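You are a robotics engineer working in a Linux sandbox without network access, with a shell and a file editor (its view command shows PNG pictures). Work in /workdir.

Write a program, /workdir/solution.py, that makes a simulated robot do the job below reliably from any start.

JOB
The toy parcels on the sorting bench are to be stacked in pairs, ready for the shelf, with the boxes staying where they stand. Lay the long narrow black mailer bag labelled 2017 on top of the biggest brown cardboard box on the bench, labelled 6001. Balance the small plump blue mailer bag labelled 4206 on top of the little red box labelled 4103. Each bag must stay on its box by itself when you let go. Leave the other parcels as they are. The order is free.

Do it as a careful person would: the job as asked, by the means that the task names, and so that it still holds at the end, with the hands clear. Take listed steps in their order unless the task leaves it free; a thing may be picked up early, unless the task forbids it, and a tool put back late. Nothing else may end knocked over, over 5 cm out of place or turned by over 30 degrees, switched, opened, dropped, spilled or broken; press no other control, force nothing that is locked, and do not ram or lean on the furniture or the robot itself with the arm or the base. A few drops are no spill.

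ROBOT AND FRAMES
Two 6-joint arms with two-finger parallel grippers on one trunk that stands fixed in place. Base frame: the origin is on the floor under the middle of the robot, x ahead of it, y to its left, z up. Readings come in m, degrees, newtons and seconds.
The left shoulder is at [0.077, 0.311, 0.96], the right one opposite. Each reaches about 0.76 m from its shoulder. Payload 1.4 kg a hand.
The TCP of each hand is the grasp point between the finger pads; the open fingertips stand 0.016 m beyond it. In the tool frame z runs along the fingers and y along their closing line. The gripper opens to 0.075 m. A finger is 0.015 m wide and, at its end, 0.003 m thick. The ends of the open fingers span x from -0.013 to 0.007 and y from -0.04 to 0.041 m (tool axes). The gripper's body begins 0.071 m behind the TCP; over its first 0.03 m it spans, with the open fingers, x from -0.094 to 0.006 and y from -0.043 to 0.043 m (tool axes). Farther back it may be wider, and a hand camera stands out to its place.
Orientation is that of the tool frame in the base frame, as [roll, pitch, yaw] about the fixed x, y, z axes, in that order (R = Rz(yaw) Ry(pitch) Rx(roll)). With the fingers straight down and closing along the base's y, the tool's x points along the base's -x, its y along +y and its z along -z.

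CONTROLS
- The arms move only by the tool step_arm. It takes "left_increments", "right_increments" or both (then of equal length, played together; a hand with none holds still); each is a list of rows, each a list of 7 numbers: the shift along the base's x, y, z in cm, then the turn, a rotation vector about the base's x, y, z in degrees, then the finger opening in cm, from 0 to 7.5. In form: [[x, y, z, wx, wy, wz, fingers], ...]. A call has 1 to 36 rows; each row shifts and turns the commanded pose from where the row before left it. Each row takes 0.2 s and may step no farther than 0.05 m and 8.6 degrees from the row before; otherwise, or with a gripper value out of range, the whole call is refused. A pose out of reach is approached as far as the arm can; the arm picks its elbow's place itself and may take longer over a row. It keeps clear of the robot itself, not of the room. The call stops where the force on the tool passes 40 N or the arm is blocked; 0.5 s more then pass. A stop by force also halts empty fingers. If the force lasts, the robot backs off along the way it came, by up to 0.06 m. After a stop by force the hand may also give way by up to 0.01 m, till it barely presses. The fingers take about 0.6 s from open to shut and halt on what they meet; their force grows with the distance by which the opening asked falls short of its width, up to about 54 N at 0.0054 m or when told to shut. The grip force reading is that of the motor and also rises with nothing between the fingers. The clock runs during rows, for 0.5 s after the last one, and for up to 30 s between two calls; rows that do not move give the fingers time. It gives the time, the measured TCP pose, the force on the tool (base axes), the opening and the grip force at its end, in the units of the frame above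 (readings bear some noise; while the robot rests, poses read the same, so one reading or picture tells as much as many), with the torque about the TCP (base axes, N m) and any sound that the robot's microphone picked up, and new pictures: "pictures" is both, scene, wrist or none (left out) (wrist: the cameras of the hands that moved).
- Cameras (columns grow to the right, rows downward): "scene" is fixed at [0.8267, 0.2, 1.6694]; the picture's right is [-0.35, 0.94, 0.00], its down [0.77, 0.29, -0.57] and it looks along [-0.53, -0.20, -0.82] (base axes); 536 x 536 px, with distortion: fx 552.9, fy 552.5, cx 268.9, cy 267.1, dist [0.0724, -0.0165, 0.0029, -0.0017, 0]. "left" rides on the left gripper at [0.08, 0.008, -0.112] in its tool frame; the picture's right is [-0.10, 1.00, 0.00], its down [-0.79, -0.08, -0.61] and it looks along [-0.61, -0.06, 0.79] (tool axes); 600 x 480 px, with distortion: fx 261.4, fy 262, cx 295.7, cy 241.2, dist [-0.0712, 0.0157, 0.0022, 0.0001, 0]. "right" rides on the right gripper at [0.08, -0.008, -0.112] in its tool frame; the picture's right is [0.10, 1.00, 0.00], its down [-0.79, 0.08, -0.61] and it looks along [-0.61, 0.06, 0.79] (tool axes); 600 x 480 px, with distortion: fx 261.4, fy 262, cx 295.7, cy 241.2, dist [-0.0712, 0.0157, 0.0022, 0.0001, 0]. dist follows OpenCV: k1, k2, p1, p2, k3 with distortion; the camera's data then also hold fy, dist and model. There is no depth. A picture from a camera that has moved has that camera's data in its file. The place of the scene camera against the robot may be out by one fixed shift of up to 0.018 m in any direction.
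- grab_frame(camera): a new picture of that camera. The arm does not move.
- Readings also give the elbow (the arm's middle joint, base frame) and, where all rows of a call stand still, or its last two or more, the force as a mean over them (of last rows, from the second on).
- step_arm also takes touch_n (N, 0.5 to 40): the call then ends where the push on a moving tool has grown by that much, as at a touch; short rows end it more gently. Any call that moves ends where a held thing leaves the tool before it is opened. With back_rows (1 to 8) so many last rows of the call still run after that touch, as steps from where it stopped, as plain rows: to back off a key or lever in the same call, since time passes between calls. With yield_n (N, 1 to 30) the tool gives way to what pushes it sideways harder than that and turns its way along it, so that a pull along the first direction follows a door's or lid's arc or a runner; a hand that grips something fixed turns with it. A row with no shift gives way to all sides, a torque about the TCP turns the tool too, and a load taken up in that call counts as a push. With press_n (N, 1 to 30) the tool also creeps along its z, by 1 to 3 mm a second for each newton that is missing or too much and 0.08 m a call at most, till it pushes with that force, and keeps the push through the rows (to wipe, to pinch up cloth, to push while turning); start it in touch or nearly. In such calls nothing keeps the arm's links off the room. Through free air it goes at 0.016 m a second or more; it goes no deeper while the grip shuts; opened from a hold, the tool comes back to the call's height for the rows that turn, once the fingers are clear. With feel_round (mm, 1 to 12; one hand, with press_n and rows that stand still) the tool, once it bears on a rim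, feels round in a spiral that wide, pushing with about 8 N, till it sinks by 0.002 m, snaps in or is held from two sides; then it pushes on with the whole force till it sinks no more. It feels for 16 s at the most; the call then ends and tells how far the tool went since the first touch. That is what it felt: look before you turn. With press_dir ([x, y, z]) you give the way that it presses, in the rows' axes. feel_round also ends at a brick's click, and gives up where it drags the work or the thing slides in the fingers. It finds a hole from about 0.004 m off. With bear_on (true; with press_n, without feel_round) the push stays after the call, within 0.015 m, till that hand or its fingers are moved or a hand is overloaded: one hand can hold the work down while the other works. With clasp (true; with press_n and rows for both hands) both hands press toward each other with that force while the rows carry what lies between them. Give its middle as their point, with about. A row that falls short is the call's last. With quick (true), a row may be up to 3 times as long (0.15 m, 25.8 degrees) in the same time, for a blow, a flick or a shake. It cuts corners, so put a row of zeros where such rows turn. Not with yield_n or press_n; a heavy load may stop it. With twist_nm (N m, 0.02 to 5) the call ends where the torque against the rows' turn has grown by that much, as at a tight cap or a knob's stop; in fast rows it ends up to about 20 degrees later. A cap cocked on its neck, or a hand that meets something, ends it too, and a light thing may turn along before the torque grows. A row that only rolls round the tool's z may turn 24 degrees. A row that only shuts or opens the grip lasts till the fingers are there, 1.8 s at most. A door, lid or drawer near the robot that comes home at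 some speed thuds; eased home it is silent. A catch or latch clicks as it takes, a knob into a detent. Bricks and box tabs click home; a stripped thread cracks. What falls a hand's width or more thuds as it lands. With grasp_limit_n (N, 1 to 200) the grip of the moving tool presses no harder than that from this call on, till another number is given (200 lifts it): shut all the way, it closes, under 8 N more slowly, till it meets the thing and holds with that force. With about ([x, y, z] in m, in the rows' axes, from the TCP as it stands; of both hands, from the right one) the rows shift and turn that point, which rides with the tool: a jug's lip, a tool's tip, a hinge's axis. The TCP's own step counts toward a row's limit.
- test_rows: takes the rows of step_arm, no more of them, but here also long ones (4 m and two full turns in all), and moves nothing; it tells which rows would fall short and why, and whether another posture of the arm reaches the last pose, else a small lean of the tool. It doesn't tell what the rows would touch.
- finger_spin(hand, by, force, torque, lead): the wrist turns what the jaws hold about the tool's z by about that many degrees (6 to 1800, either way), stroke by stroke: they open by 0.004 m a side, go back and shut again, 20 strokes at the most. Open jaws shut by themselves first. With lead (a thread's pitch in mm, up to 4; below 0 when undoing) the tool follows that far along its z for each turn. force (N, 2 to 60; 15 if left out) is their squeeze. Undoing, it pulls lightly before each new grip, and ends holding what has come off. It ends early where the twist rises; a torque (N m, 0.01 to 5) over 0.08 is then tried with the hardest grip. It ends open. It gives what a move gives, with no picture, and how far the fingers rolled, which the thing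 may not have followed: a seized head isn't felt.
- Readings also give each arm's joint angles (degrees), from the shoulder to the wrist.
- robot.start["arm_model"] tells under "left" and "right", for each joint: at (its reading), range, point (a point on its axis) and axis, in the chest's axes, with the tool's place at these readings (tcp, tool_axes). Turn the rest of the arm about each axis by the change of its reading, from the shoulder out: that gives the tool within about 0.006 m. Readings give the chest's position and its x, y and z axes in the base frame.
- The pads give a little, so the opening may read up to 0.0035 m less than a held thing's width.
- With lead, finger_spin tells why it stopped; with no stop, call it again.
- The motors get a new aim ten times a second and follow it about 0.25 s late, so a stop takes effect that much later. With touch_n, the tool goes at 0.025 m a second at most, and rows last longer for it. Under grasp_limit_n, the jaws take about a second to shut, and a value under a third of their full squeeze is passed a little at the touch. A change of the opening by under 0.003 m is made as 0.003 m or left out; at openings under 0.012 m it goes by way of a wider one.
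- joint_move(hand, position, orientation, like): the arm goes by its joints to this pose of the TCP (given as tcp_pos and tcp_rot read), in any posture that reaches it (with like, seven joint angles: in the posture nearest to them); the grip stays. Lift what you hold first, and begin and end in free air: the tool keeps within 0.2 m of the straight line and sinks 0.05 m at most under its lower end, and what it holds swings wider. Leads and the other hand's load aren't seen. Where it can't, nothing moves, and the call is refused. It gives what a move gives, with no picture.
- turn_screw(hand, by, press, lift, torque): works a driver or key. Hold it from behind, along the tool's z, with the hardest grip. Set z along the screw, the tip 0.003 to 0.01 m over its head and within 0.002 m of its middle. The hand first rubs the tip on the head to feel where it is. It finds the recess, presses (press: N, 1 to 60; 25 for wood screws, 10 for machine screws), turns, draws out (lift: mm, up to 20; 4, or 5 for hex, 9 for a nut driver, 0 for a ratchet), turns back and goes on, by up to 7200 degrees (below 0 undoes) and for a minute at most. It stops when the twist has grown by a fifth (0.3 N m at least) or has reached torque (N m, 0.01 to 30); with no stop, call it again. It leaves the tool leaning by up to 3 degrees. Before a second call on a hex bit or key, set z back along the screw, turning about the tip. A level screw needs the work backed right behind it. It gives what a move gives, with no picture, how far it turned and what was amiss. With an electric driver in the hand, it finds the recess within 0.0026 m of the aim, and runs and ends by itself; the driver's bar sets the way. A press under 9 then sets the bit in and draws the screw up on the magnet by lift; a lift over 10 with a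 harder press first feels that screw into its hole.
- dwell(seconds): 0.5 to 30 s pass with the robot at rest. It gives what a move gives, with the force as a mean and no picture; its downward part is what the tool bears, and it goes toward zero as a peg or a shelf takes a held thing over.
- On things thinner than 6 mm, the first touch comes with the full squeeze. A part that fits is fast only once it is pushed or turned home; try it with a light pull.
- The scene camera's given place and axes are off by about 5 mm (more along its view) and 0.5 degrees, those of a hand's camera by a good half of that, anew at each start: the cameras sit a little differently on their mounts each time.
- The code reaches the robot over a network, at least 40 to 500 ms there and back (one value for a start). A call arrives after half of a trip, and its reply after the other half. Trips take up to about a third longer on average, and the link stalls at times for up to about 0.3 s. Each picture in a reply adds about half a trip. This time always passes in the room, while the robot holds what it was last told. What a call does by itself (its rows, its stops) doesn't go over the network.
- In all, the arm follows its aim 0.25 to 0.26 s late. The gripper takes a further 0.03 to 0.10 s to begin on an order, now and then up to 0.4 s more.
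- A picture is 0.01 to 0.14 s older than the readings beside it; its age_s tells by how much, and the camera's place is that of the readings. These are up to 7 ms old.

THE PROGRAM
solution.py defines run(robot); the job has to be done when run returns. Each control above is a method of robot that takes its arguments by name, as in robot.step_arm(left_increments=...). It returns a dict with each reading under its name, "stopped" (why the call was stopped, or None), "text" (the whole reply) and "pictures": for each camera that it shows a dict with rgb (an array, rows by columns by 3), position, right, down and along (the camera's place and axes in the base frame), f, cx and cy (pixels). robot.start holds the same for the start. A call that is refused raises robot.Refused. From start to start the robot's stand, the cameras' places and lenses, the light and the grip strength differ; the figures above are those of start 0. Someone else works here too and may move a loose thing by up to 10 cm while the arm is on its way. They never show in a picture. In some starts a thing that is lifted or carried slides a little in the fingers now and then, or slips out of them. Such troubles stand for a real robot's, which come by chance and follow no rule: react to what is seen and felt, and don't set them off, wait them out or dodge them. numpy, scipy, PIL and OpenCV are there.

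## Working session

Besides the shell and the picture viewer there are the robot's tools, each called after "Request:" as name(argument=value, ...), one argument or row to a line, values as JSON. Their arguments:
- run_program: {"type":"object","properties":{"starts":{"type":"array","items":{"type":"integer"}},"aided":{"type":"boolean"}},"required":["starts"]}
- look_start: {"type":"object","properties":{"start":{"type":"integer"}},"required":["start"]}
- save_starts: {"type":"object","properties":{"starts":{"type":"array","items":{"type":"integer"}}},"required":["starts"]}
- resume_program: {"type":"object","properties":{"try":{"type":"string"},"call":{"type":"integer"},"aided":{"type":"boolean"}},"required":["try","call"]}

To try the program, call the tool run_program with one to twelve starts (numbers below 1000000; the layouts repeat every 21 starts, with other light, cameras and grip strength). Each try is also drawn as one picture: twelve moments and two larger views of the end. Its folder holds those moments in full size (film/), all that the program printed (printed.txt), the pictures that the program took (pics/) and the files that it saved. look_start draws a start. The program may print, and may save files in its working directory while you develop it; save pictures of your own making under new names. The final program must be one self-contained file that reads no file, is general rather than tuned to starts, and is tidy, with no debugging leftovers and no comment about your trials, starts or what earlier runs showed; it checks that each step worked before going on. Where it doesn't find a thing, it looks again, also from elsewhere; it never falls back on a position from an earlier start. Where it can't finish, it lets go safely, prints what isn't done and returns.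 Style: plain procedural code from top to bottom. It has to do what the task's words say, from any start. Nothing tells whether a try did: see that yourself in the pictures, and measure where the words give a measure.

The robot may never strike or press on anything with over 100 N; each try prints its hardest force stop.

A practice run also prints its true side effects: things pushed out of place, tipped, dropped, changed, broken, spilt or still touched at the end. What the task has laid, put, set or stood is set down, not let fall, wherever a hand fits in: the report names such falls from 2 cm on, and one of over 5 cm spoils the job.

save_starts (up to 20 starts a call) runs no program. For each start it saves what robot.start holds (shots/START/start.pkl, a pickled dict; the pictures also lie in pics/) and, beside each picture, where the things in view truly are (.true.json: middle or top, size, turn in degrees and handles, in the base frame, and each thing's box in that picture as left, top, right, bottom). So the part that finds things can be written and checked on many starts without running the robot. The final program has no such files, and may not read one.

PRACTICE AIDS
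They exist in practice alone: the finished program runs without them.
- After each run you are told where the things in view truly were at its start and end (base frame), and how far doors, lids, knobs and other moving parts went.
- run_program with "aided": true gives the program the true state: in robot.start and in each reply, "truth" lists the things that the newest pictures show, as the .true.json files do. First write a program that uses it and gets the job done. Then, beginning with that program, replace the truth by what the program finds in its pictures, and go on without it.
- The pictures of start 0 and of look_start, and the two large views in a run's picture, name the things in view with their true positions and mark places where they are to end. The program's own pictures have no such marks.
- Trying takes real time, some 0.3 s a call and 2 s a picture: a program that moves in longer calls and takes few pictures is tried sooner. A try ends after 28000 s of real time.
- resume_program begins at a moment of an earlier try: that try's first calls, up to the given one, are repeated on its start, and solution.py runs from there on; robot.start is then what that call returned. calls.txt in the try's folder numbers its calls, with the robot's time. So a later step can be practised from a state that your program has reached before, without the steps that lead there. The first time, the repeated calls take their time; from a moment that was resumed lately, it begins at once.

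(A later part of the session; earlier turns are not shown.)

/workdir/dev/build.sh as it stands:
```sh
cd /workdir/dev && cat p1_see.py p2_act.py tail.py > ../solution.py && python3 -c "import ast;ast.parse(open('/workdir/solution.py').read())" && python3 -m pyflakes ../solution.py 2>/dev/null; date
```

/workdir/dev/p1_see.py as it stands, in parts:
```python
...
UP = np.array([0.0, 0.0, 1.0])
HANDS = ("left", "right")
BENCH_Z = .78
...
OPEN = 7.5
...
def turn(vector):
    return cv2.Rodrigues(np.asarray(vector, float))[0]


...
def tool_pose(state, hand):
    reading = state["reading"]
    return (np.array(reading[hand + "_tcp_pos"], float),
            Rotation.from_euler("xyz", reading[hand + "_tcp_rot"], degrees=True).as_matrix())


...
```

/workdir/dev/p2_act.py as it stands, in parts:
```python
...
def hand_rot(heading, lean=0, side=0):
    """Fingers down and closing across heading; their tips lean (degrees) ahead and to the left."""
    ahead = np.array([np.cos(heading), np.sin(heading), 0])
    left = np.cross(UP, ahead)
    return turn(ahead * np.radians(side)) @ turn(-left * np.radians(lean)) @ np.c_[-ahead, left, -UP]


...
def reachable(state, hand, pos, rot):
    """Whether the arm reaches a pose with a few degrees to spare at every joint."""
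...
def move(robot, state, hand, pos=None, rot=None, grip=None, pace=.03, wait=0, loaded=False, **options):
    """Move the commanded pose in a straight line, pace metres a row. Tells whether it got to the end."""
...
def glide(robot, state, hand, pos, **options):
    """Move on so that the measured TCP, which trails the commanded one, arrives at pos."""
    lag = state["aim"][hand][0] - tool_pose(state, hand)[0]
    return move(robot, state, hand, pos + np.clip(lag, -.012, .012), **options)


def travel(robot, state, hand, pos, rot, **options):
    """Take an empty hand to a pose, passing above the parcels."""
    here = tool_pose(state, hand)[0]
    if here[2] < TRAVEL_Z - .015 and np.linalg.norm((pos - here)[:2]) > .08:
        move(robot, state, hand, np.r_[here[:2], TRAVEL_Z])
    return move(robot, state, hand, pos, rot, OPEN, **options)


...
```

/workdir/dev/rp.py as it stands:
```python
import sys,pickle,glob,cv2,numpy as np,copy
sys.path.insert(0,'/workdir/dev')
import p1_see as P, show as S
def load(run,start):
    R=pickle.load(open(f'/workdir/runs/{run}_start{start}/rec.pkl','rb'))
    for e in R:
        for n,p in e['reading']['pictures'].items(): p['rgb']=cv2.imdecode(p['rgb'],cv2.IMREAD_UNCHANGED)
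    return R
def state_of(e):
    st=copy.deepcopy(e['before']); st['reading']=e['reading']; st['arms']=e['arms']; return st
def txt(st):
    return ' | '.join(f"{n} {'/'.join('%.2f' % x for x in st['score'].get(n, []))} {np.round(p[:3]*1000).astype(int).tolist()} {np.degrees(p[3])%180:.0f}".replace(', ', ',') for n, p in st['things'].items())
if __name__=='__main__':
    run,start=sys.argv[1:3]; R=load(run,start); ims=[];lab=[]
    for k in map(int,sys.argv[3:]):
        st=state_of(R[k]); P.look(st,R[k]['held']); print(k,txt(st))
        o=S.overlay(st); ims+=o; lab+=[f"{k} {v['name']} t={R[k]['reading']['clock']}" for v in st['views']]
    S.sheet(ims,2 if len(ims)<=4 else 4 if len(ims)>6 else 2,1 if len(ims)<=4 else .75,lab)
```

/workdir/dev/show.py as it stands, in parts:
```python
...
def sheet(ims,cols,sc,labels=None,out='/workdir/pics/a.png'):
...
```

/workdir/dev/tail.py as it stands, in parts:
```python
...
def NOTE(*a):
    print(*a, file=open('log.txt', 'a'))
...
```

```bash
cd /workdir/dev; sh build.sh; grep -h DROPPED ../runs/018_start*/log.txt | awk '{printf "%s %s; ", $3,$4}'; echo; python3 - <<'E'
import re,glob,rp,cv2,numpy as np,show as S
ims=[];lab=[]
for s in (3,7,13,0,1,9):
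    L=open(f'/workdir/runs/018_start{s}/log.txt').read().split('\n'); i=[k for k,l in enumerate(L) if 'DROPPED black' in l][0]
    ks=[int(l.split()[0][4:]) for l in L[i:] if l.startswith('LOOK')]
    R=rp.load('018',s); k=ks[min(1,len(ks)-1)]
    for n,p in R[k]['reading']['pictures'].items():
        if n!='right': ims.append((255*(p['rgb'][:,:,::-1]/255.)**.7).astype(np.uint8)); lab.append(f'{s} look{k}')
S.sheet(ims,4,.7,lab)
E
python3 brief.py 018 3 7 13 | awk '{ if ($2=="l" || $1=="==" || $2=="left") print }' | cut -c1-135
```

```text
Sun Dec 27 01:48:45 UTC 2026
blue 0.38; black 0.8; blue 0.79; black 0.83; blue 0.69; black 0.73; blue 0.47; black 0.47; blue 0.79; black 0.83; blue 0.41; black 0.55; blue 0.79; black 0.83; blue 0.82; black 0.39; blue 0.51; black 0.66; blue 0.64; black 0.45; blue 0.63; black 0.61; blue 0.65; black 0.84; 
== 3
25 l t139 [392,295,937] o75 g0.0 :: black 1.27/1.27 [421,284,780] 0 | brown 1.22/1.21 [423,83,780] 0
26 l t142 [420,284,865] o75 g0.1 :: black 0.99/0.98 [418,282,779] 2 | brown 1.25/1.25 [421,81,780] 0
   way left [ 2. 10.  0. 11.]
27 l t146 [421,282,801] o75 g0.0 :: black 0.77/0.77 [416,277,781] 5 | brown 1.02/1.02 [420,80,779] 0 /hang 0.52 0.94
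28 l t160 [414,277,856] o75 g0.0 :: black 0.96/0.92 [418,281,778] 6 | brown 1.22/1.22 [418,81,780] 0
   way left [ 6. 10.  0. 11.]
29 l t164 [418,280,798] o75 g0.0 :: black 0.78/0.77 [417,278,778] 9 | brown 1.02/1.02 [416,83,778] 0
30 l t177 [424,279,949] o14 g4.9 :: black  [422,287,919] 2 | brown 1.27/1.26 [417,85,780] 1 s[-4,8,0] /outcome DROPPED black 0.83 /hang
31 l t187 [383,91,968] o75 g0.0 :: black MISSING | brown 0.89/0.84 [421,93,778] 0
32 l t190 [397,300,993] o75 g0.0 :: black MISSING | brown 1.21/1.21 [419,80,776] 1
33 l t194 [384,113,1000] o75 g0.2 :: black MISSING | brown 1.75/1.70 [420,90,777] 0
35 l t207 [484,299,1002] o75 g0.1 :: black MISSING | brown 1.15/1.15 [415,85,780] 1
37 l t218 [477,121,1001] o75 g0.0 :: black MISSING | brown 1.10/1.07 [413,87,775] 1
40 l t233 [393,299,1000] o75 g0.1 :: black MISSING | brown 1.21/1.21 [414,75,775] 1
41 l t236 [384,114,1000] o75 g0.0 :: black MISSING | brown 1.69/1.60 [418,90,777] 0
43 l t249 [484,299,1002] o75 g0.0 :: black MISSING | brown 1.15/1.15 [413,85,779] 1
45 l t260 [476,122,1002] o75 g0.0 :: black MISSING | brown 1.10/1.07 [412,87,776] 1
48 l t276 [394,299,1001] o75 g0.0 :: black MISSING | brown 1.22/1.22 [414,75,775] 1
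49 l t279 [385,114,1000] o75 g0.1 :: black MISSING | brown 1.68/1.59 [417,90,777] 0
51 l t292 [486,300,1003] o75 g0.0 :: black MISSING | brown 1.14/1.14 [413,86,779] 1
53 l t303 [475,122,1001] o75 g0.0 :: black MISSING | brown 1.10/1.07 [412,87,776] 1
64 l t365 [395,299,1002] o75 g0.1 :: black MISSING | brown 1.15/1.14 [420,78,775] 2
65 l t368 [386,113,1001] o75 g0.1 :: black MISSING | brown 1.73/1.69 [421,91,777] 1
67 l t381 [485,299,1002] o75 g0.0 :: black MISSING | brown 1.14/1.13 [415,85,780] 1
69 l t392 [477,123,1000] o75 g0.0 :: black MISSING | brown 1.09/1.06 [413,87,776] 1
72 l t407 [394,299,1000] o75 g0.2 :: black MISSING | brown 1.22/1.22 [415,75,775] 2
73 l t410 [385,114,1000] o75 g0.0 :: black MISSING | brown 1.69/1.60 [419,90,777] 1
75 l t424 [487,299,1002] o75 g0.0 :: black MISSING | brown 1.13/1.13 [413,85,780] 1
77 l t435 [478,121,1001] o75 g0.0 :: black MISSING | brown 1.10/1.06 [412,87,776] 1
80 l t450 [394,300,999] o75 g0.0 :: black MISSING | brown 1.22/1.22 [414,74,775] 2
81 l t454 [385,114,1000] o75 g0.0 :: black MISSING | brown 1.69/1.60 [418,90,777] 1
83 l t467 [486,299,1001] o75 g0.1 :: black MISSING | brown 1.13/1.13 [413,85,780] 1
85 l t478 [480,122,1001] o75 g0.1 :: black MISSING | brown 1.10/1.07 [412,87,776] 1
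88 l t494 [394,301,999] o75 g0.1 :: black MISSING | brown 1.22/1.22 [415,74,776] 2
89 l t497 [386,113,999] o75 g0.0 :: black MISSING | brown 1.69/1.60 [419,90,777] 1
91 l t510 [488,299,1002] o75 g0.0 :: black MISSING | brown 1.13/1.13 [414,85,780] 1
93 l t521 [479,122,1000] o75 g0.0 :: black MISSING | brown 1.10/1.07 [412,87,776] 1
== 7
13 l t73 [475,236,938] o75 g0.0 :: black 1.25/1.24 [521,225,779] 0 | brown 1.25/1.25 [523,25,779] 0
14 l t76 [514,227,855] o75 g0.0 :: black 0.91/0.90 [520,226,781] 1 | brown 1.23/1.23 [522,28,780] 0
   way left [ 1. 30.  0. 30.]
15 l t80 [521,224,808] o75 g0.1 :: black 0.53/0.53 [520,224,787] 178 | brown 0.94/0.94 [520,28,780] 0 /hang 0.43 0.9
16 l t96 [509,225,860] o75 g0.1 :: black 0.96/0.96 [522,223,779] 176 | brown 1.29/1.29 [520,30,781] 0
   way left [-4. 30.  0. 31.]
17 l t100 [524,222,799] o75 g0.1 :: black 0.43/0.42 [536,214,790] 169 | brown 0.93/0.93 [522,27,779] 0
18 l t116 [542,224,947] o18 g5.2 :: black  [557,214,926] 171 | brown 1.00/1.00 [527,29,778] 180 s[8,-10,9] /outcome DROPPED black 0.45 
19 l t129 [467,45,964] o75 g0.0 :: black 0.62 [540,153,783] 173 | brown 1.32/1.32 [527,30,778] 0
20 l t132 [488,168,938] o75 g0.1 :: black 0.62/0.61 [541,151,783] 175 | brown 1.27/1.26 [528,29,779] 0
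21 l t135 [539,182,869] o75 g0.1 :: black 0.55/0.53 [543,146,791] 175 | brown 1.20/1.20 [527,31,779] 0
   way left [ -5.  15. -20. 102.]
22 l t139 [545,155,809] o75 g0.0 :: black 0.30/0.20 [542,147,787] 175 | brown 0.67/0.67 [527,30,779] 0 /hang 0.12 0.54
23 l t159 [540,175,860] o75 g0.1 :: black 0.52/0.47 [542,147,787] 175 | brown 1.18/1.17 [526,30,780] 0
   way left [ -5.  15. -20.  96.]
24 l t163 [543,151,809] o74 g0.1 :: black 0.36/0.27 [541,145,789] 174 | brown 0.67/0.67 [525,30,779] 0
   REACH l t177 [545,151,947] o22 g4.0
   REACH l t178 [545,152,947] o22 g3.9
25 l t178 [545,152,947] o22 g3.9 :: black  [545,148,907] 0 | brown 1.11/1.11 [520,26,775] 0 s[-4,0,-10]
   REACH l t180 [545,154,948] o16 g2.5
   REACH l t184 [519,41,956] o14 g0.0 /hang -0.21 0.36 /outcome lost
26 l t187 [462,74,956] o75 g0.1 :: black MISSING | brown 1.36/1.29 [526,29,778] 0
27 l t191 [399,312,990] o75 g0.1 :: black MISSING | brown 1.27/1.27 [527,27,780] 0
28 l t194 [398,118,993] o75 g0.0 :: black 0.37 [551,132,789] 157 | brown 1.37/1.36 [528,28,775] 1
29 l t197 [499,164,943] o75 g0.1 :: black 0.34/0.22 [563,115,790] 171 | brown 1.25/1.25 [526,27,775] 0
30 l t202 [259,451,995] o75 g0.1 :: black MISSING | brown 0.99/0.99 [527,25,780] 1
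31 l t207 [394,315,995] o75 g0.1 :: black 0.41 [539,116,793] 169 | brown 1.26/1.26 [529,23,775] 0
32 l t211 [260,455,1001] o75 g0.1 :: black 0.13/0.10 [535,122,785] 168 | brown 0.94/0.94 [530,21,778] 0
== 13
13 l t80 [447,231,936] o75 g0.1 :: black 1.11/1.10 [472,225,777] 1 | brown 1.28/1.28 [474,25,780] 0
14 l t84 [468,226,853] o75 g0.0 :: black 0.81/0.81 [472,226,778] 2 | brown 1.24/1.24 [473,26,780] 180
   way left [ 2. 20.  0. 20.]
15 l t88 [475,225,805] o75 g0.0 :: black 0.45/0.45 [474,222,787] 180 | brown 0.96/0.95 [472,28,780] 180 /hang 0.84 0.49 /hang 0.35 0.7
16 l t120 [469,223,862] o75 g0.1 :: black 0.77/0.66 [475,220,775] 169 | brown 1.24/1.24 [472,28,782] 180
17 l t123 [469,219,856] o75 g0.0 :: black 0.80/0.80 [476,216,775] 168 | brown 1.15/1.15 [474,25,781] 179
   way left [-12.  20.   0.  22.]
18 l t127 [477,216,798] o75 g0.0 :: black 0.43/0.41 [480,215,783] 167 | brown 0.94/0.94 [471,28,781] 180
19 l t144 [491,222,949] o22 g4.8 :: black  [491,212,923] 164 | brown 1.15/1.14 [474,23,779] 179 s[-5,-9,4] /outcome DROPPED black 0.47 
20 l t155 [425,33,963] o75 g0.0 :: black 0.44 [507,130,787] 168 | brown 1.33/1.33 [473,30,778] 0
21 l t158 [469,139,945] o75 g0.1 :: black 0.54/0.48 [504,120,788] 170 | brown 1.26/1.26 [472,25,778] 180
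22 l t163 [257,436,1003] o75 g0.1 :: black 0.20/0.11 [499,126,785] 166 | brown 1.05/1.05 [473,24,778] 0
23 l t170 [462,139,941] o75 g0.1 :: black 0.52/0.50 [501,116,788] 170 | brown 1.27/1.27 [471,22,777] 180
24 l t176 [257,435,1003] o75 g0.1 :: black 0.24/0.16 [497,123,785] 165 | brown 1.03/1.03 [472,21,778] 0
```

View /workdir/pics/a.png

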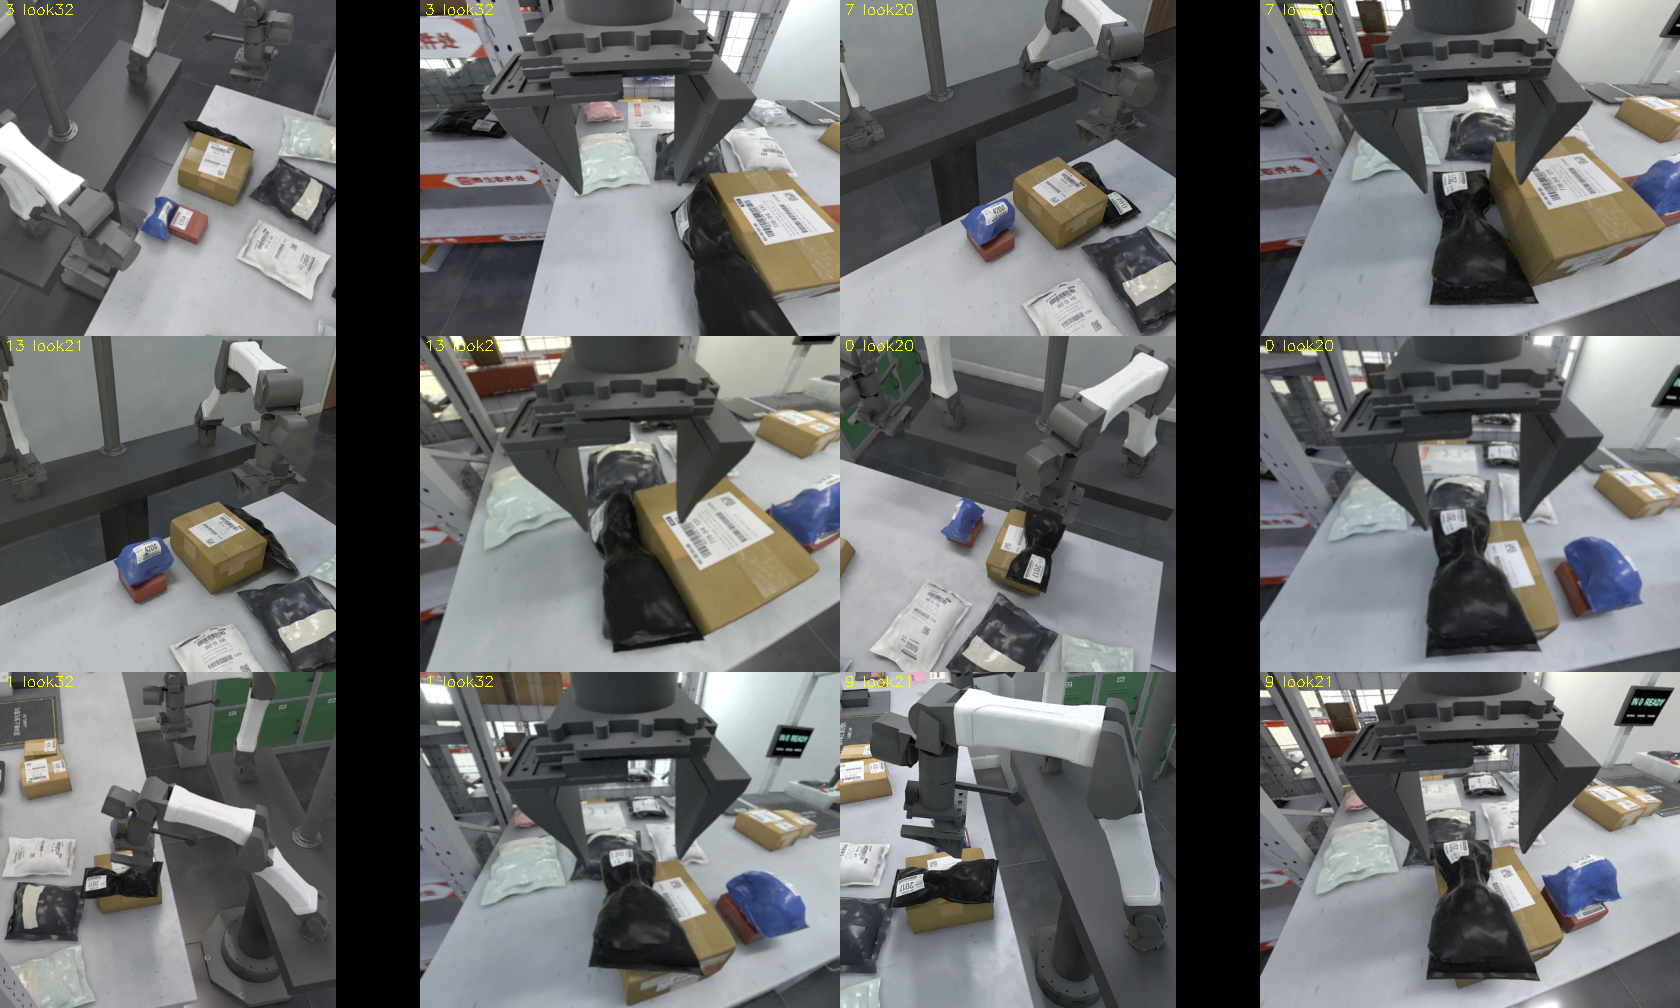

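```bash
cd /workdir/dev; python3 brief.py 018 9 | cut -c1-190 | sed -n '7,60p'; python3 scan.py 018 | cut -c1-260
```

```text
4 r t32 [413,-273,890] o22 g3.9 :: blue  [409,-271,848] 90 | red 0.72/0.70 [404,-113,781] 180 s[-4,2,-5] /outcome DROPPED blue 0.65 /hang -0.11 0.15 /outcome lost
5 r t50 [404,-129,965] o75 g0.0 :: blue 0.69 [416,-198,781] 89 | red 1.49/1.28 [403,-94,780] 0
6 r t54 [414,-218,963] o75 g0.1 :: blue 0.87/0.87 [415,-202,781] 88 | red 1.36/1.35 [403,-95,779] 0
7 r t57 [417,-205,897] o75 g0.1 :: blue 0.91/0.91 [414,-200,779] 89 | red 1.39/1.39 [401,-94,780] 0
   way right [89.  0.  0. 15.]
8 r t62 [415,-200,814] o75 g0.1 :: blue 0.47/0.47 [413,-198,781] 88 | red 0.28/0.27 [402,-92,780] 0
9 r t72 [415,-199,890] o24 g4.8 :: blue  [413,-194,852] 91 | red 0.52/0.50 [402,-91,779] 179 s[-2,5,-1]
10 r t75 [402,-89,899] o24 g4.3 :: blue  [401,-85,863] 92 | red 0.19/0.19 [400,-90,779] 180 s[-1,5,1]
11 r t80 [400,-90,857] o24 g4.8 :: blue  [398,-86,823] 92 | red 0.07/0.07 [402,-90,778] 180 s[-1,5,2] /outcome placed /hang 0.25 0.9
12 r t92 [389,-114,984] o74 g0.2 :: blue 1.06/1.05 [406,-90,823] 91 | red -0.00/-0.05 [400,-91,780] 1
13 l t99 [393,282,936] o75 g0.1 :: black 1.16/1.13 [425,277,779] 0 | brown 0.35/0.35 [426,74,778] 180
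14 l t103 [421,276,862] o75 g0.1 :: black 0.99/0.98 [424,277,782] 2 | brown 0.33/0.32 [424,74,780] 180
   way left [2. 5. 0. 5.]
15 l t108 [424,277,804] o75 g0.1 :: black 0.75/0.74 [427,281,784] 5 | brown 0.25/0.25 [424,75,781] 179 /hang 0.47 0.8
16 l t129 [425,282,858] o75 g0.0 :: black 0.76/0.75 [423,270,781] 174 | brown 0.31/0.31 [427,76,781] 0
17 l t132 [420,273,856] o75 g0.0 :: black 0.89/0.89 [425,264,781] 171 | brown 0.29/0.27 [424,75,780] 180
   way left [-9.  5.  0.  7.]
18 l t137 [425,266,797] o75 g0.1 :: black 0.69/0.65 [427,264,781] 172 | brown 0.21/0.20 [423,73,781] 180
19 l t153 [430,264,952] o22 g5.4 :: black  [437,257,924] 172 | brown 0.37/0.37 [420,79,780] 179 s[6,-7,1] /outcome DROPPED black 0.84 /hang 0.52 0.9 /outcome lost
20 l t166 [390,86,967] o75 g0.1 :: black 0.94 [428,109,874] 172 | brown 0.42/0.41 [424,76,780] 179
21 l t169 [383,121,1023] o75 g0.1 :: black 0.89/0.83 [431,107,874] 171 | brown 0.45/0.45 [425,75,780] 180
22 l t173 [428,104,957] o75 g0.1 :: black 0.79/0.79 [430,109,877] 171 | brown 0.36/0.36 [422,76,781] 179
   way left [-9.  5.  0.  7.]
23 l t178 [428,109,892] o75 g0.1 :: black 0.83/0.82 [429,112,876] 171 | brown 0.33/0.33 [422,76,781] 180 /hang 0.43 0.76
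24 l t197 [429,112,950] o74 g0.1 :: black 0.82/0.80 [430,107,876] 174 | brown 0.41/0.41 [422,75,781] 180
   way left [-6.  5.  0.  6.]
25 l t202 [428,107,894] o74 g0.0 :: black 0.84/0.80 [430,111,877] 172 | brown 0.35/0.35 [422,75,781] 180
26 l t214 [430,107,953] o22 g6.4 :: black  [428,106,924] 174 | brown 0.53/0.53 [423,75,781] 0 s[-3,-1,1]
27 l t216 [421,73,951] o22 g6.0 :: black  [417,74,923] 3 | brown 0.50/0.50 [420,76,781] 180 s[-6,0,1]
28 l t221 [419,76,909] o22 g6.2 :: black  [415,75,880] 2 | brown 0.48/0.47 [423,77,781] 180 s[-5,-1,1] /outcome placed
   REACH l t229 [418,76,969] o55 g0.0 /hang 0.34 0.78
29 l t233 [366,98,1031] o75 g0.0 :: black 0.84/0.84 [427,70,873] 180 | brown 0.55/0.55 [424,76,782] 179
30 l t238 [258,438,1004] o75 g0.1 :: black 0.54/0.54 [425,71,871] 179 | brown 0.56/0.56 [426,78,782] 180
018/0 w 6 h-0.25 DROPPED BLUE 0.38 LOST DROPPED BLACK 0.8 LOST 23:black[-10,20,-3]
018/1 w 9 h-0.02 DROPPED BLUE 0.79 LOST 18:red[-18,-3,-13] 24:black[0,54,0] DROPPED BLACK 0.83 LOST 35:black[69,69,-82] 38:black-MISS
018/2 w 6 h-0.27 DROPPED BLUE 0.41 LOST DROPPED BLACK 0.55 LOST
018/3 w 7 h-0.29 2:blue[-54,23,3] DROPPED BLUE 0.79 LOST LOST LOST DROPPED BLACK 0.83 LOST 31:black-MISS 32:black-MISS 33:black-MISS 34:black-MISS 35:black-MISS 36:black-MISS 37:black-MISS 38:black-MISS 39:black-MISS 40:black-MISS 41:black-MISS 42:black-MISS 4
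018/5 w 7 h-0.39 DROPPED BLUE 0.82 LOST DROPPED BLACK 0.39 LOST
018/6 w 6 h-0.33 DROPPED BLUE 0.51 LOST DROPPED BLACK 0.66 LOST
018/7 w 6 h-0.42 DROPPED BLUE 0.64 LOST DROPPED BLACK 0.45 LOST LOST 26:black-MISS 27:black-MISS 28:black[6,-16,-118] 30:black-MISS 31:black[-24,1,3]
018/8 w 7 h-0.18 DROPPED BLUE 0.63 LOST 11:red[-67,-40,2] DROPPED BLACK 0.61 LOST
018/9 w 6 h-0.31 DROPPED BLUE 0.65 LOST DROPPED BLACK 0.84 LOST
018/11 w 6 h-0.29 DROPPED BLUE 0.69 LOST DROPPED BLACK 0.73 LOST 23:black[-15,22,0] 28:blue[3,-11,23]
018/13 w 4 h-0.35 DROPPED BLUE 0.47 LOST HANG0.84/0.49 DROPPED BLACK 0.47 LOST
018/16 w 7 h-0.29 DROPPED BLUE 0.79 LOST DROPPED BLACK 0.83 LOST
```

```bash
cd /workdir/dev; cat > e12.py <<'E'

_carry=carry; CALLS={'blue':0,'black':0}
def carry(robot,state,bag,way,pos,rot):
    CALLS[bag]+=1
    if CALLS[bag]==2:
        hand=way['hand']; g=state['grip'][hand]
        glide(robot,state,hand,pos+UP*.012,pace=.02,loaded=True)
        move(robot,state,hand,grip=5.5,wait=4); move(robot,state,hand,grip=g,wait=3)
        NOTE('   outcome DROPPED',bag)
    return _carry(robot,state,bag,way,pos,rot)
_stack=stack
def stack(robot,state,bag):
    if bag=='black': _stack(robot,state,bag)
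E
cat p1_see.py p2_act.py tail.py e12.py > ../solution.py
```

```text
(no output)
```

Request:
run_program(
  starts=[0,2,3,5,6,9],
  aided=true,
)

```text
start 0: the program ran to its end; ended at 141 s after 76 calls; force stops 0; side effects: none; picture: runs/019_start0/film.png
truly, at the start (base frame, m): mailer bag middle [0.416, 0.276, 0.805], turned 0.0 degrees; parcel box middle [0.42, 0.08, 0.827], turned -90.0 degrees; mailer bag middle [0.41, -0.27, 0.821], turned -90.0 degrees; parcel box middle [0.4, -0.11, 0.801], turned -90.0 degrees
truly, at the end (base frame, m): mailer bag middle [0.429, 0.073, 0.891]; parcel box middle [0.42, 0.08, 0.827], turned -90.0 degrees; mailer bag middle [0.41, -0.27, 0.821], turned -90.0 degrees; parcel box middle [0.4, -0.11, 0.801], turned -90.0 degrees; parcel box middle [0.65, -0.425, 0.815], turned -84.0 degrees
Not done: the blue bag 4206 does not lie on the red box 4103.
The black bag 2017 lies on the brown box 6001, 0.9 cm from its middle.

start 2: the program ran to its end; ended at 122 s after 68 calls; force stops 0; side effects: none; picture: runs/019_start2/film.png
truly, at the start (base frame, m): mailer bag middle [0.466, 0.226, 0.805], turned 0.0 degrees; parcel box middle [0.47, 0.03, 0.827], turned -90.0 degrees; mailer bag middle [0.46, -0.32, 0.821], turned -90.0 degrees; parcel box middle [0.45, -0.16, 0.801], turned -90.0 degrees
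truly, at the end (base frame, m): mailer bag middle [0.47, 0.031, 0.891]; parcel box middle [0.47, 0.03, 0.827], turned -90.0 degrees; mailer bag middle [0.46, -0.32, 0.821], turned -90.0 degrees; parcel box middle [0.45, -0.16, 0.801], turned -90.0 degrees
Not done: the blue bag 4206 does not lie on the red box 4103.
The black bag 2017 lies on the brown box 6001, 0.3 cm from its middle.

start 3: the program ran to its end; ended at 116 s after 68 calls; force stops 0; side effects: mailer bag was let fall 5 cm into its place; picture: runs/019_start3/film.png
truly, at the start (base frame, m): mailer bag middle [0.416, 0.276, 0.805], turned 0.0 degrees; parcel box middle [0.42, 0.08, 0.827], turned -90.0 degrees; mailer bag middle [0.41, -0.27, 0.821], turned -90.0 degrees; parcel box middle [0.4, -0.11, 0.801], turned -90.0 degrees; mailer bag middle [0.682, -0.089, 0.807], turned -90.0 degrees
truly, at the end (base frame, m): mailer bag middle [0.422, 0.082, 0.891]; parcel box middle [0.42, 0.08, 0.827], turned -90.0 degrees; mailer bag middle [0.41, -0.27, 0.821], turned -90.0 degrees; parcel box middle [0.4, -0.11, 0.801], turned -90.0 degrees; parcel box middle [0.65, -0.425, 0.815], turned -84.0 degrees
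Not done: the blue bag 4206 does not lie on the red box 4103.
The black bag 2017 lies on the brown box 6001, 0.6 cm from its middle.

start 5: the program ran to its end; ended at 119 s after 66 calls; force stops 0; side effects: none; picture: runs/019_start5/film.png
truly, at the start (base frame, m): mailer bag middle [0.466, 0.226, 0.805], turned 0.0 degrees; parcel box middle [0.47, 0.03, 0.827], turned -90.0 degrees; mailer bag middle [0.46, -0.32, 0.821], turned -90.0 degrees; parcel box middle [0.45, -0.16, 0.801], turned -90.0 degrees
truly, at the end (base frame, m): mailer bag middle [0.471, 0.025, 0.891]; parcel box middle [0.47, 0.03, 0.827], turned -90.0 degrees; mailer bag middle [0.46, -0.32, 0.821], turned -90.0 degrees; parcel box middle [0.45, -0.16, 0.801], turned -90.0 degrees
Not done: the blue bag 4206 does not lie on the red box 4103.
The black bag 2017 lies on the brown box 6001, 0.6 cm from its middle.

start 6: the program ran to its end; ended at 150 s after 68 calls; force stops 0; side effects: none; picture: runs/019_start6/film.png
truly, at the start (base frame, m): mailer bag middle [0.416, 0.276, 0.805], turned 0.0 degrees; parcel box middle [0.42, 0.08, 0.827], turned -90.0 degrees; mailer bag middle [0.41, -0.27, 0.821], turned -90.0 degrees; parcel box middle [0.4, -0.11, 0.801], turned -90.0 degrees
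truly, at the end (base frame, m): mailer bag middle [0.426, 0.076, 0.891]; parcel box middle [0.42, 0.08, 0.827], turned -90.0 degrees; mailer bag middle [0.41, -0.27, 0.821], turned -90.0 degrees; parcel box middle [0.4, -0.11, 0.801], turned -90.0 degrees; parcel box middle [0.65, -0.425, 0.815], turned -84.0 degrees
Not done: the blue bag 4206 does not lie on the red box 4103.
Not done: the black bag 2017 does not lie on the brown box 6001.

start 9: the program ran to its end; ended at 110 s after 47 calls; force stops 0; side effects: none; picture: runs/019_start9/film.png
truly, at the start (base frame, m): mailer bag middle [0.416, 0.276, 0.805], turned 0.0 degrees; parcel box middle [0.42, 0.08, 0.827], turned -90.0 degrees; mailer bag middle [0.41, -0.27, 0.821], turned -90.0 degrees; parcel box middle [0.4, -0.11, 0.801], turned -90.0 degrees
truly, at the end (base frame, m): mailer bag middle [0.396, 0.107, 0.891]; parcel box middle [0.42, 0.08, 0.827], turned -90.0 degrees; mailer bag middle [0.41, -0.27, 0.821], turned -90.0 degrees; parcel box middle [0.4, -0.11, 0.801], turned -90.0 degrees; parcel box middle [0.65, -0.425, 0.815], turned -84.0 degrees
Not done: the blue bag 4206 does not lie on the red box 4103.
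The black bag 2017 lies on the brown box 6001, 3.6 cm from its middle.
```

```bash
cd /workdir/dev; sh build.sh; python3 brief.py 019 3 6 9 0 | cut -c1-200 | awk '{ if ($1>4 || $1=="==") print }' | grep -v "way\|REACH"; sed -n '/DROPPED/,$p' ../runs/019_start3/log.txt | grep -v LOOK | cut -c1-100 | tail -22
```

```text
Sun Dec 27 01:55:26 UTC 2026
== 3
5 l t31 [415,282,798] o75 g0.0 :: black 0.81/0.81 [414,279,779] 5 | brown 1.02/1.02 [413,82,778] 180
6 l t45 [419,282,951] o18 g4.9 :: black  [428,291,918] 12 | brown 1.29/1.29 [412,83,778] 180 s[6,9,-2] /outcome DROPPED black /hang 0.6 0.99 /outcome lost
7 l t55 [381,88,969] o75 g0.2 :: black 0.95 [427,78,876] 8 | brown 0.41/0.38 [420,92,777] 179
8 l t58 [381,87,1027] o75 g0.1 :: black 1.03/1.03 [427,77,875] 8 | brown 0.46/0.46 [422,92,775] 180
9 l t61 [424,78,959] o75 g0.1 :: black 0.93/0.92 [422,79,874] 10 | brown 0.43/0.43 [422,90,780] 179
10 l t65 [419,78,894] o75 g0.5 :: black 0.83/0.83 [421,78,876] 9 | brown 0.39/0.39 [421,90,779] 179 /hang 0.51 0.9
11 l t78 [420,75,954] o75 g0.0 :: black 0.93/0.93 [420,82,874] 14 | brown 0.45/0.45 [422,92,780] 179
12 l t82 [418,79,892] o75 g0.1 :: black 0.82/0.82 [420,83,876] 14 | brown 0.39/0.39 [422,94,778] 179
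13 l t94 [422,78,953] o18 g5.8 :: black  [423,84,929] 16 | brown 0.46/0.46 [421,93,778] 179 s[-2,6,5]
14 l t95 [418,91,943] o18 g6.2 :: black  [415,95,917] 180 | brown 0.47/0.47 [422,93,778] 179 s[-6,4,4]
15 l t99 [420,92,906] o18 g6.0 :: black  [418,96,881] 0 | brown 0.46/0.46 [423,93,779] 179 s[-5,4,4] /outcome placed /hang 0.29 0.81
16 l t107 [380,103,1033] o75 g0.0 :: black 0.89/0.89 [426,95,874] 180 | brown 0.48/0.47 [421,92,775] 179
17 l t111 [259,438,1010] o75 g0.0 :: black 0.44/0.40 [423,94,873] 2 | brown 0.45/0.37 [421,89,780] 179
18 l t111 [259,438,1010] o75 g0.0 :: black 0.73/0.73 [423,93,873] 2 | brown 0.57/0.55 [421,88,780] 179
== 6
5 l t41 [422,281,798] o75 g0.9 :: black 0.56/0.56 [420,275,783] 169 | brown 1.07/1.07 [422,81,781] 180
6 l t54 [425,276,952] o22 g4.9 :: black  [413,278,922] 170 | brown 1.83/1.82 [421,83,781] 0 s[-12,2,1] /outcome DROPPED black /hang 0.26 0.53 /outcome lost
7 l t67 [388,90,963] o75 g0.0 :: black 0.98 [419,92,877] 169 | brown 0.39/0.38 [421,76,780] 180
8 l t71 [375,108,1024] o75 g0.2 :: black 0.92/0.91 [422,94,879] 168 | brown 0.48/0.48 [422,79,780] 0
9 l t74 [417,95,959] o75 g0.1 :: black 0.73/0.73 [418,96,876] 169 | brown 0.35/0.35 [422,79,782] 179
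10 l t79 [415,95,894] o75 g0.0 :: black 0.64/0.63 [419,95,879] 169 | brown 0.29/0.29 [420,78,780] 179 /hang 0.09 0.4
11 l t97 [418,96,955] o75 g0.0 :: black 0.46/0.41 [416,94,875] 172 | brown 0.29/0.29 [419,79,782] 180
12 l t102 [415,94,894] o75 g0.1 :: black 0.59/0.58 [416,91,878] 173 | brown 0.30/0.30 [419,77,782] 180
13 l t113 [416,89,953] o21 g5.4 :: black  [411,94,925] 173 | brown 0.51/0.51 [420,75,779] 180 s[-6,5,2]
14 l t116 [418,75,950] o21 g5.6 :: black  [414,77,921] 180 | brown 0.48/0.48 [421,75,779] 0 s[-6,2,1]
15 l t121 [421,74,908] o21 g5.3 :: black  [413,76,878] 0 | brown 0.43/0.42 [419,76,782] 180 s[-9,1,0] /outcome placed /hang 0.05 0.5
16 l t131 [369,96,1037] o75 g0.0 :: black 0.64/0.52 [428,76,881] 0 | brown 0.43/0.43 [419,78,781] 180
17 l t136 [260,439,1008] o75 g0.0 :: black 0.59/0.31 [326,47,878] 26 | brown 0.53/0.52 [423,82,778] 0
18 l t143 [286,59,1032] o75 g0.1 :: black 0.61/-0.60 [430,74,879] 1 | brown 0.48/0.47 [422,78,780] 0
19 l t148 [260,438,1008] o75 g0.0 :: black 0.57/0.17 [329,48,878] 21 | brown 0.50/0.48 [424,81,778] 0
== 9
5 l t38 [430,274,799] o74 g0.1 :: black 0.65/0.64 [434,273,780] 178 | brown 0.20/0.20 [426,72,780] 0
6 l t49 [431,273,950] o23 g7.9 :: black  [436,269,924] 179 | brown 0.34/0.34 [426,73,782] 1 s[3,-4,4]
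7 l t59 [424,82,947] o24 g12.6 :: black  [418,91,921] 175 | brown 0.52/0.52 [426,76,781] 180 s[-7,8,4]
8 l t64 [425,85,913] o24 g11.4 :: black  [420,87,883] 174 | brown 0.49/0.49 [425,77,781] 180 s[-7,2,0] /outcome placed /hang 0.87 0.54 /hang 0.45 1.01
9 l t91 [371,121,1034] o75 g0.0 :: black 1.06/0.12 [407,101,873] 140 | brown 0.50/0.49 [426,75,781] 180
10 l t96 [259,455,1006] o75 g0.0 :: black 0.79/0.78 [407,105,873] 140 | brown 0.51/0.49 [428,75,780] 179
11 l t103 [365,147,1025] o75 g0.1 :: black 1.03/1.02 [404,101,872] 139 | brown 0.46/0.46 [427,74,780] 180
12 l t108 [259,454,1004] o75 g0.0 :: black 0.78/0.78 [407,105,874] 140 | brown 0.47/0.47 [428,76,780] 180
== 0
5 l t19 [423,339,806] o75 g0.0 :: black 0.55/0.53 [420,337,785] 1 | brown 1.01/1.01 [420,76,780] 180 /hang 0.14 0.54
6 l t35 [418,337,868] o75 g0.0 :: black 0.58/0.57 [420,338,779] 180 | brown 1.16/1.16 [420,76,780] 180
7 l t39 [424,339,798] o75 g0.0 :: black 0.56/0.56 [420,337,783] 0 | brown 1.00/1.00 [419,75,780] 0
8 l t55 [427,337,953] o21 g4.5 :: black  [420,332,924] 1 | brown 1.30/1.30 [421,75,779] 180 s[-8,-5,1]
9 l t68 [388,93,961] o75 g0.1 :: black 0.38 [423,82,879] 1 | brown 0.33/0.32 [420,80,778] 180
10 l t71 [378,103,1024] o75 g0.2 :: black 0.96/0.95 [422,84,879] 2 | brown 0.46/0.46 [420,82,777] 180
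11 l t74 [418,92,959] o75 g0.0 :: black 0.64/0.62 [419,84,874] 2 | brown 0.32/0.32 [422,82,779] 180
12 l t78 [418,86,898] o75 g0.0 :: black 0.57/0.54 [418,81,875] 3 | brown 0.25/0.25 [421,80,779] 180 /hang 0.2 0.56
13 l t94 [416,79,950] o75 g0.0 :: black 0.39/0.37 [421,73,876] 3 | brown 0.27/0.27 [420,82,780] 180
14 l t98 [413,72,892] o75 g0.0 :: black 0.58/0.57 [422,70,879] 3 | brown 0.30/0.30 [419,81,779] 180
15 l t110 [418,69,955] o21 g4.1 :: black  [421,66,926] 2 | brown 0.42/0.42 [420,81,778] 0 s[2,-3,1]
16 l t112 [419,80,941] o21 g3.9 :: black  [422,78,911] 0 | brown 0.38/0.38 [421,82,780] 0 s[2,-2,1]
17 l t118 [420,82,904] o17 g6.9 :: black  [421,82,875] 179 | brown 0.34/0.34 [420,82,780] 0 s[0,-1,1] /outcome placed /hang 0.2 0.7
18 l t132 [377,96,1032] o75 g0.0 :: black 1.01/1.01 [432,77,877] 178 | brown 0.41/0.41 [419,81,777] 180
19 l t136 [262,438,1009] o75 g0.0 :: black 0.59/0.50 [432,79,875] 177 | brown 0.48/0.48 [424,85,779] 0
20 l t136 [262,438,1009] o75 g0.0 :: black 0.58/0.55 [434,81,875] 178 | brown 0.49/0.49 [426,86,780] 0
  l t=86.8 p=[0.42  0.077 0.892] e=[ 2. -7.  8.] Fz=0.7 o=0.0228 gf=3.5 stopped in row 2 (left hand)
  l t=87.9 p=[0.421 0.078 0.891] e=[ 2. -5.  8.] Fz=3.9 o=0.0228 gf=3.7  
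  l t=89.3 p=[0.421 0.078 0.891] e=[ 2. -6.  8.] Fz=3.3 o=0.0183 gf=7.7  
  l t=91.3 p=[0.419 0.08  0.918] e=[-2.  1. -9.] Fz=-0.1 o=0.0181 gf=6.3 stopped in row 6 (left hand
  l t=92.4 p=[0.42  0.079 0.923] e=[-2.  1. -3.] Fz=-1.7 o=0.0181 gf=6.3  
  l t=93.6 p=[0.422 0.078 0.953] e=[-1.  1. -1.] Fz=-2.6 o=0.0181 gf=5.8  
   slid [-1.803  5.609  5.459]
  l t=95.4 p=[0.418 0.091 0.943] e=[-1. -0. -7.] Fz=-0.5 o=0.0181 gf=6.2  
   slid [-5.793  3.886  4.054]
  l t=97.3 p=[0.418 0.093 0.91 ] e=[-1. -0. -5.] Fz=-1.1 o=0.0181 gf=6.2  
  l t=98.2 p=[0.42  0.092 0.906] e=[-0. -0. -1.] Fz=0.2 o=0.0181 gf=6.0  
  l t=99.0 p=[0.42  0.092 0.906] e=[-0. -0. -1.] Fz=0.5 o=0.0181 gf=6.0  
   slid [-4.65   4.247  4.286]
   outcome placed
  l t=100.5 p=[0.42  0.092 0.906] e=[-0. -0. -1.] Fz=-0.8 o=0.0293 gf=1.4  
  l t=101.8 p=[0.42  0.093 0.906] e=[-0. -0. -1.] Fz=-0.1 o=0.0403 gf=0.1  
  l t=103.2 p=[0.42  0.091 0.926] e=[ 0.  1. -5.] Fz=-1.7 o=0.0454 gf=0.1  
  l t=104.8 p=[0.42  0.087 0.974] e=[1. 2. 2.] Fz=-2.6 o=0.0553 gf=0.2  
  l t=105.5 p=[0.42  0.087 0.974] e=[1. 2. 2.] Fz=-2.7 o=0.0553 gf=0.1  
   hang 0.29 0.81
  l t=107.4 p=[0.38  0.103 1.033] e=[ 4. -2. -4.] Fz=-0.7 o=0.075 gf=0.0  
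  l t=111.4 p=[0.259 0.438 1.01 ] e=[-1. -2.  0.] Fz=-3.9 o=0.075 gf=0.0  
```

```bash
cd /workdir/runs; for s in 3 7 13; do echo == $s; grep -n "pictures" 018_start$s/calls.txt | cut -c1-50 | awk -F'[ :]+' '{printf "%s(%s) ", $2,$3} END {print ""}' | cut -c1-900; done; sed -n 100,104p 018_start3/calls.txt | cut -c1-200; python3 - <<'E'
import sys; sys.path.insert(0,'/workdir/dev')
import rp,numpy as np
for s,k in ((3,32),(7,27),(13,21)):
    R=rp.load('018',s); r=R[k]['reading']; print(s,r['clock'])
    for t in r.get('truth',[]): print('   ',{k:v for k,v in t.items() if k not in('box',)})
E
```

```text
== 3

== 7

== 13

100 181.7 s step_arm
101 183.3 s step_arm
102 184.6 s step_arm
103 185.5 s step_arm
104 187.1 s step_arm
3 190.5
    {'name': 'mailer bag', 'centre': [0.39, 0.185, 0.831], 'corners': [[0.507, 0.163, 0.867], [0.5, 0.21, 0.781], [0.289, 0.206, 0.782], [0.277, 0.157, 0.89]], 'top_z': 0.892}
    {'name': 'parcel box', 'centre': [0.42, 0.08, 0.827], 'size': [0.149, 0.18, 0.095], 'yaw': -90.0, 'tilt': 0, 'foot_top_z': [0.78, 0.875]}
    {'name': 'mailer bag', 'centre': [0.337, -0.123, 0.815], 'corners': [[0.378, -0.182, 0.807], [0.369, -0.064, 0.811], [0.294, -0.071, 0.807], [0.296, -0.178, 0.806]], 'top_z': 0.863}
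    {'name': 'parcel box', 'centre': [0.413, -0.109, 0.801], 'size': [0.08, 0.09, 0.042], 'yaw': -91.0, 'tilt': 0, 'foot_top_z': [0.78, 0.822]}
    {'name': 'mailer bag', 'centre': [0.665, 0.332, 0.801], 'size': [0.193, 0.233, 0.041], 'yaw': -90.0, 'tilt': 0, 'foot_top_z': [0.78, 0.821]}
    {'name': 'mailer bag', 'centre': [0.661, 0.116, 0.809], 'size': [0.224, 0.245, 0.059], 'yaw': -90.0, 'tilt': 0, 'foot_top_z': [0.78, 0.839]}
    {'name': 'parcel box', 'centre': [0.65, -0.425, 0.815], 'size': [0.13, 0.16, 0.07], 'yaw': -84.0, 'tilt': 0, 'foot_top_z': [0.78, 0.85]}
7 190.6
    {'name': 'mailer bag', 'centre': [0.556, 0.141, 0.823], 'corners': [[0.672, 0.106, 0.841], [0.661, 0.183, 0.781], [0.457, 0.173, 0.782], [0.444, 0.106, 0.88]], 'top_z': 0.882}
    {'name': 'parcel box', 'centre': [0.52, 0.03, 0.827], 'size': [0.149, 0.18, 0.095], 'yaw': -90.0, 'tilt': 0, 'foot_top_z': [0.78, 0.875]}
    {'name': 'mailer bag', 'centre': [0.494, -0.15, 0.857], 'corners': [[0.536, -0.209, 0.849], [0.519, -0.094, 0.862], [0.459, -0.092, 0.835], [0.454, -0.207, 0.85]], 'top_z': 0.904}
    {'name': 'parcel box', 'centre': [0.5, -0.158, 0.801], 'size': [0.08, 0.09, 0.042], 'yaw': -90.0, 'tilt': 0, 'foot_top_z': [0.78, 0.822]}
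    {'name': 'mailer bag', 'centre': [0.765, 0.282, 0.801], 'size': [0.193, 0.233, 0.041], 'yaw': -90.0, 'tilt': 0, 'foot_top_z': [0.78, 0.821]}
13 158.2
    {'name': 'mailer bag', 'centre': [0.497, 0.144, 0.824], 'corners': [[0.615, 0.174, 0.785], [0.406, 0.19, 0.783], [0.378, 0.105, 0.863], [0.606, 0.1, 0.854]], 'top_z': 0.868}
    {'name': 'parcel box', 'centre': [0.47, 0.03, 0.827], 'size': [0.149, 0.18, 0.095], 'yaw': -90.0, 'tilt': 0, 'foot_top_z': [0.78, 0.875]}
    {'name': 'mailer bag', 'centre': [0.449, -0.15, 0.857], 'corners': [[0.491, -0.208, 0.847], [0.481, -0.093, 0.845], [0.412, -0.092, 0.843], [0.409, -0.207, 0.847]], 'top_z': 0.904}
    {'name': 'parcel box', 'centre': [0.45, -0.16, 0.801], 'size': [0.08, 0.09, 0.042], 'yaw': -90.0, 'tilt': 0, 'foot_top_z': [0.78, 0.822]}
    {'name': 'mailer bag', 'centre': [0.711, 0.066, 0.809], 'size': [0.224, 0.245, 0.059], 'yaw': -90.0, 'tilt': 0, 'foot_top_z': [0.78, 0.839]}
    {'name': 'mailer bag', 'centre': [0.715, 0.282, 0.801], 'size': [0.193, 0.233, 0.041], 'yaw': -90.0, 'tilt': 0, 'foot_top_z': [0.78, 0.821]}
    {'name': 'mailer bag', 'centre': [0.732, -0.139, 0.807], 'size': [0.174, 0.23, 0.053], 'yaw': -90.0, 'tilt': 0, 'foot_top_z': [0.78, 0.833]}
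```

```bash
cd /workdir/runs; grep " 190\.[0-9] s\| 187\.[0-9] s" 018_start3/calls.txt; grep " 190\.[0-9] s" 018_start7/calls.txt;  grep " 158\.[0-9] s" 018_start13/calls.txt; cd ../dev; cat > e13.py <<'E'

def tr(state):
    T=state['reading']['truth']
    b=[t for t in T if 'size' in t and t['size'][2]==.095][0]
    g=[t for t in T if 'corners' in t and np.linalg.norm(np.subtract(*np.array(t['corners'])[[0,2]]))>.19]
    return b,(g[0] if g else None)
def show(tag,state):
    b,g=tr(state); print(tag,np.round(tool_pose(state,'left')[0]*1000),'F',state['reading']['left_wrist_force'],'box',b['centre'][:2],b['yaw'],'bag',g and g['centre'],g and g['top_z'])
def run(robot):
    S=robot.start
    state = {"reading": S, "arms": S["arm_model"], "grip": dict.fromkeys(HANDS, OPEN),
             "fix": dict.fromkeys(("scene", *HANDS), np.zeros(6)), "scene prior": (np.zeros(6), [.012] * 3 + [.01] * 3),
             "things": {}, "last seen": {}, "set down": set()}
    state["aim"] = {hand: tool_pose(state, hand) for hand in HANDS}
    hand='left'; move(robot,state,hand,pictures='both'); b,g=tr(state); show('start',state)
    out=np.array([0,1.,0]); wall=np.array([g['centre'][0],b['centre'][1]+.074,BENCH_Z])
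    for lean in (0,10,20):
      for tilt in range(0,45,5):
        rot=turn(np.array([0,-1,0])*np.radians(tilt))@hand_rot(np.pi/2,-lean)
        if reachable(state,hand,wall+out*.04+UP*.13,rot): break
      else: continue
      break
    print(lean,tilt)
    travel(robot,state,hand,wall+out*.04+UP*.15,rot)
    move(robot,state,hand,wall+out*.04+UP*.09,grip=5,pace=.015)
    for d,h in ((.04,.065),(.055,.04),(.075,.025),(.11,.022),(.14,.022),(.14,.08)):
        glide(robot,state,hand,wall+out*d+UP*h,pace=.006,pictures='both'); show(f'{d} {h}',state)
E
cat p1_see.py p2_act.py tail.py e13.py > ../solution.py
```

```text
104 187.1 s step_arm
105 190.5 s step_arm
98 190.6 s step_arm
77 158.2 s step_arm
```

Request:
resume_program(
  try="018_start3",
  call=105,
  aided=true,
)

```text
start 3: the program ran to its end; ended at 208 s after 9 calls; force stops 0; side effects: none; picture: runs/020_start3/film.png
truly, at the start (base frame, m): mailer bag middle [0.416, 0.276, 0.805], turned 0.0 degrees; parcel box middle [0.42, 0.08, 0.827], turned -90.0 degrees; mailer bag middle [0.41, -0.27, 0.821], turned -90.0 degrees; parcel box middle [0.4, -0.11, 0.801], turned -90.0 degrees; mailer bag middle [0.682, -0.089, 0.807], turned -90.0 degrees
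truly, at the end (base frame, m): mailer bag middle [0.397, 0.249, 0.806]; parcel box middle [0.42, 0.08, 0.827], turned -90.0 degrees; mailer bag middle [0.337, -0.123, 0.815]; parcel box middle [0.413, -0.109, 0.801], turned -91.0 degrees; mailer bag middle [0.665, 0.332, 0.801], turned -90.0 degrees; mailer bag middle [0.661, 0.116, 0.809], turned -90.0 degrees; parcel box middle [0.65, -0.425, 0.815], turned -84.0 degrees
start [397. 300. 993.] F [0.4, 0.0, -1.4] box [0.42, 0.08] -90.0 bag [0.39, 0.185, 0.831] 0.892
0 0
0.04 0.065 [394. 190. 852.] F [-0.4, 0.4, 5.0] box [0.42, 0.08] -90.0 bag [0.392, 0.184, 0.826] 0.892
0.055 0.04 [397. 196. 832.] F [-0.1, -1.9, 7.4] box [0.42, 0.08] -90.0 bag [0.395, 0.185, 0.82] 0.89
0.075 0.025 [398. 232. 817.] F [0.5, -1.5, 7.1] box [0.42, 0.08] -90.0 bag [0.398, 0.211, 0.817] 0.892
0.11 0.022 [385. 270. 801.] F [0.6, -2.0, 1.3] box [0.42, 0.08] -90.0 bag [0.396, 0.227, 0.815] 0.874
0.14 0.022 [382. 294. 798.] F [-4.2, -0.3, 0.4] box [0.42, 0.08] -90.0 bag [0.397, 0.24, 0.811] 0.854
0.14 0.08 [387. 294. 854.] F [-0.7, -1.0, -2.0] box [0.42, 0.08] -90.0 bag [0.397, 0.249, 0.806] 0.832
```

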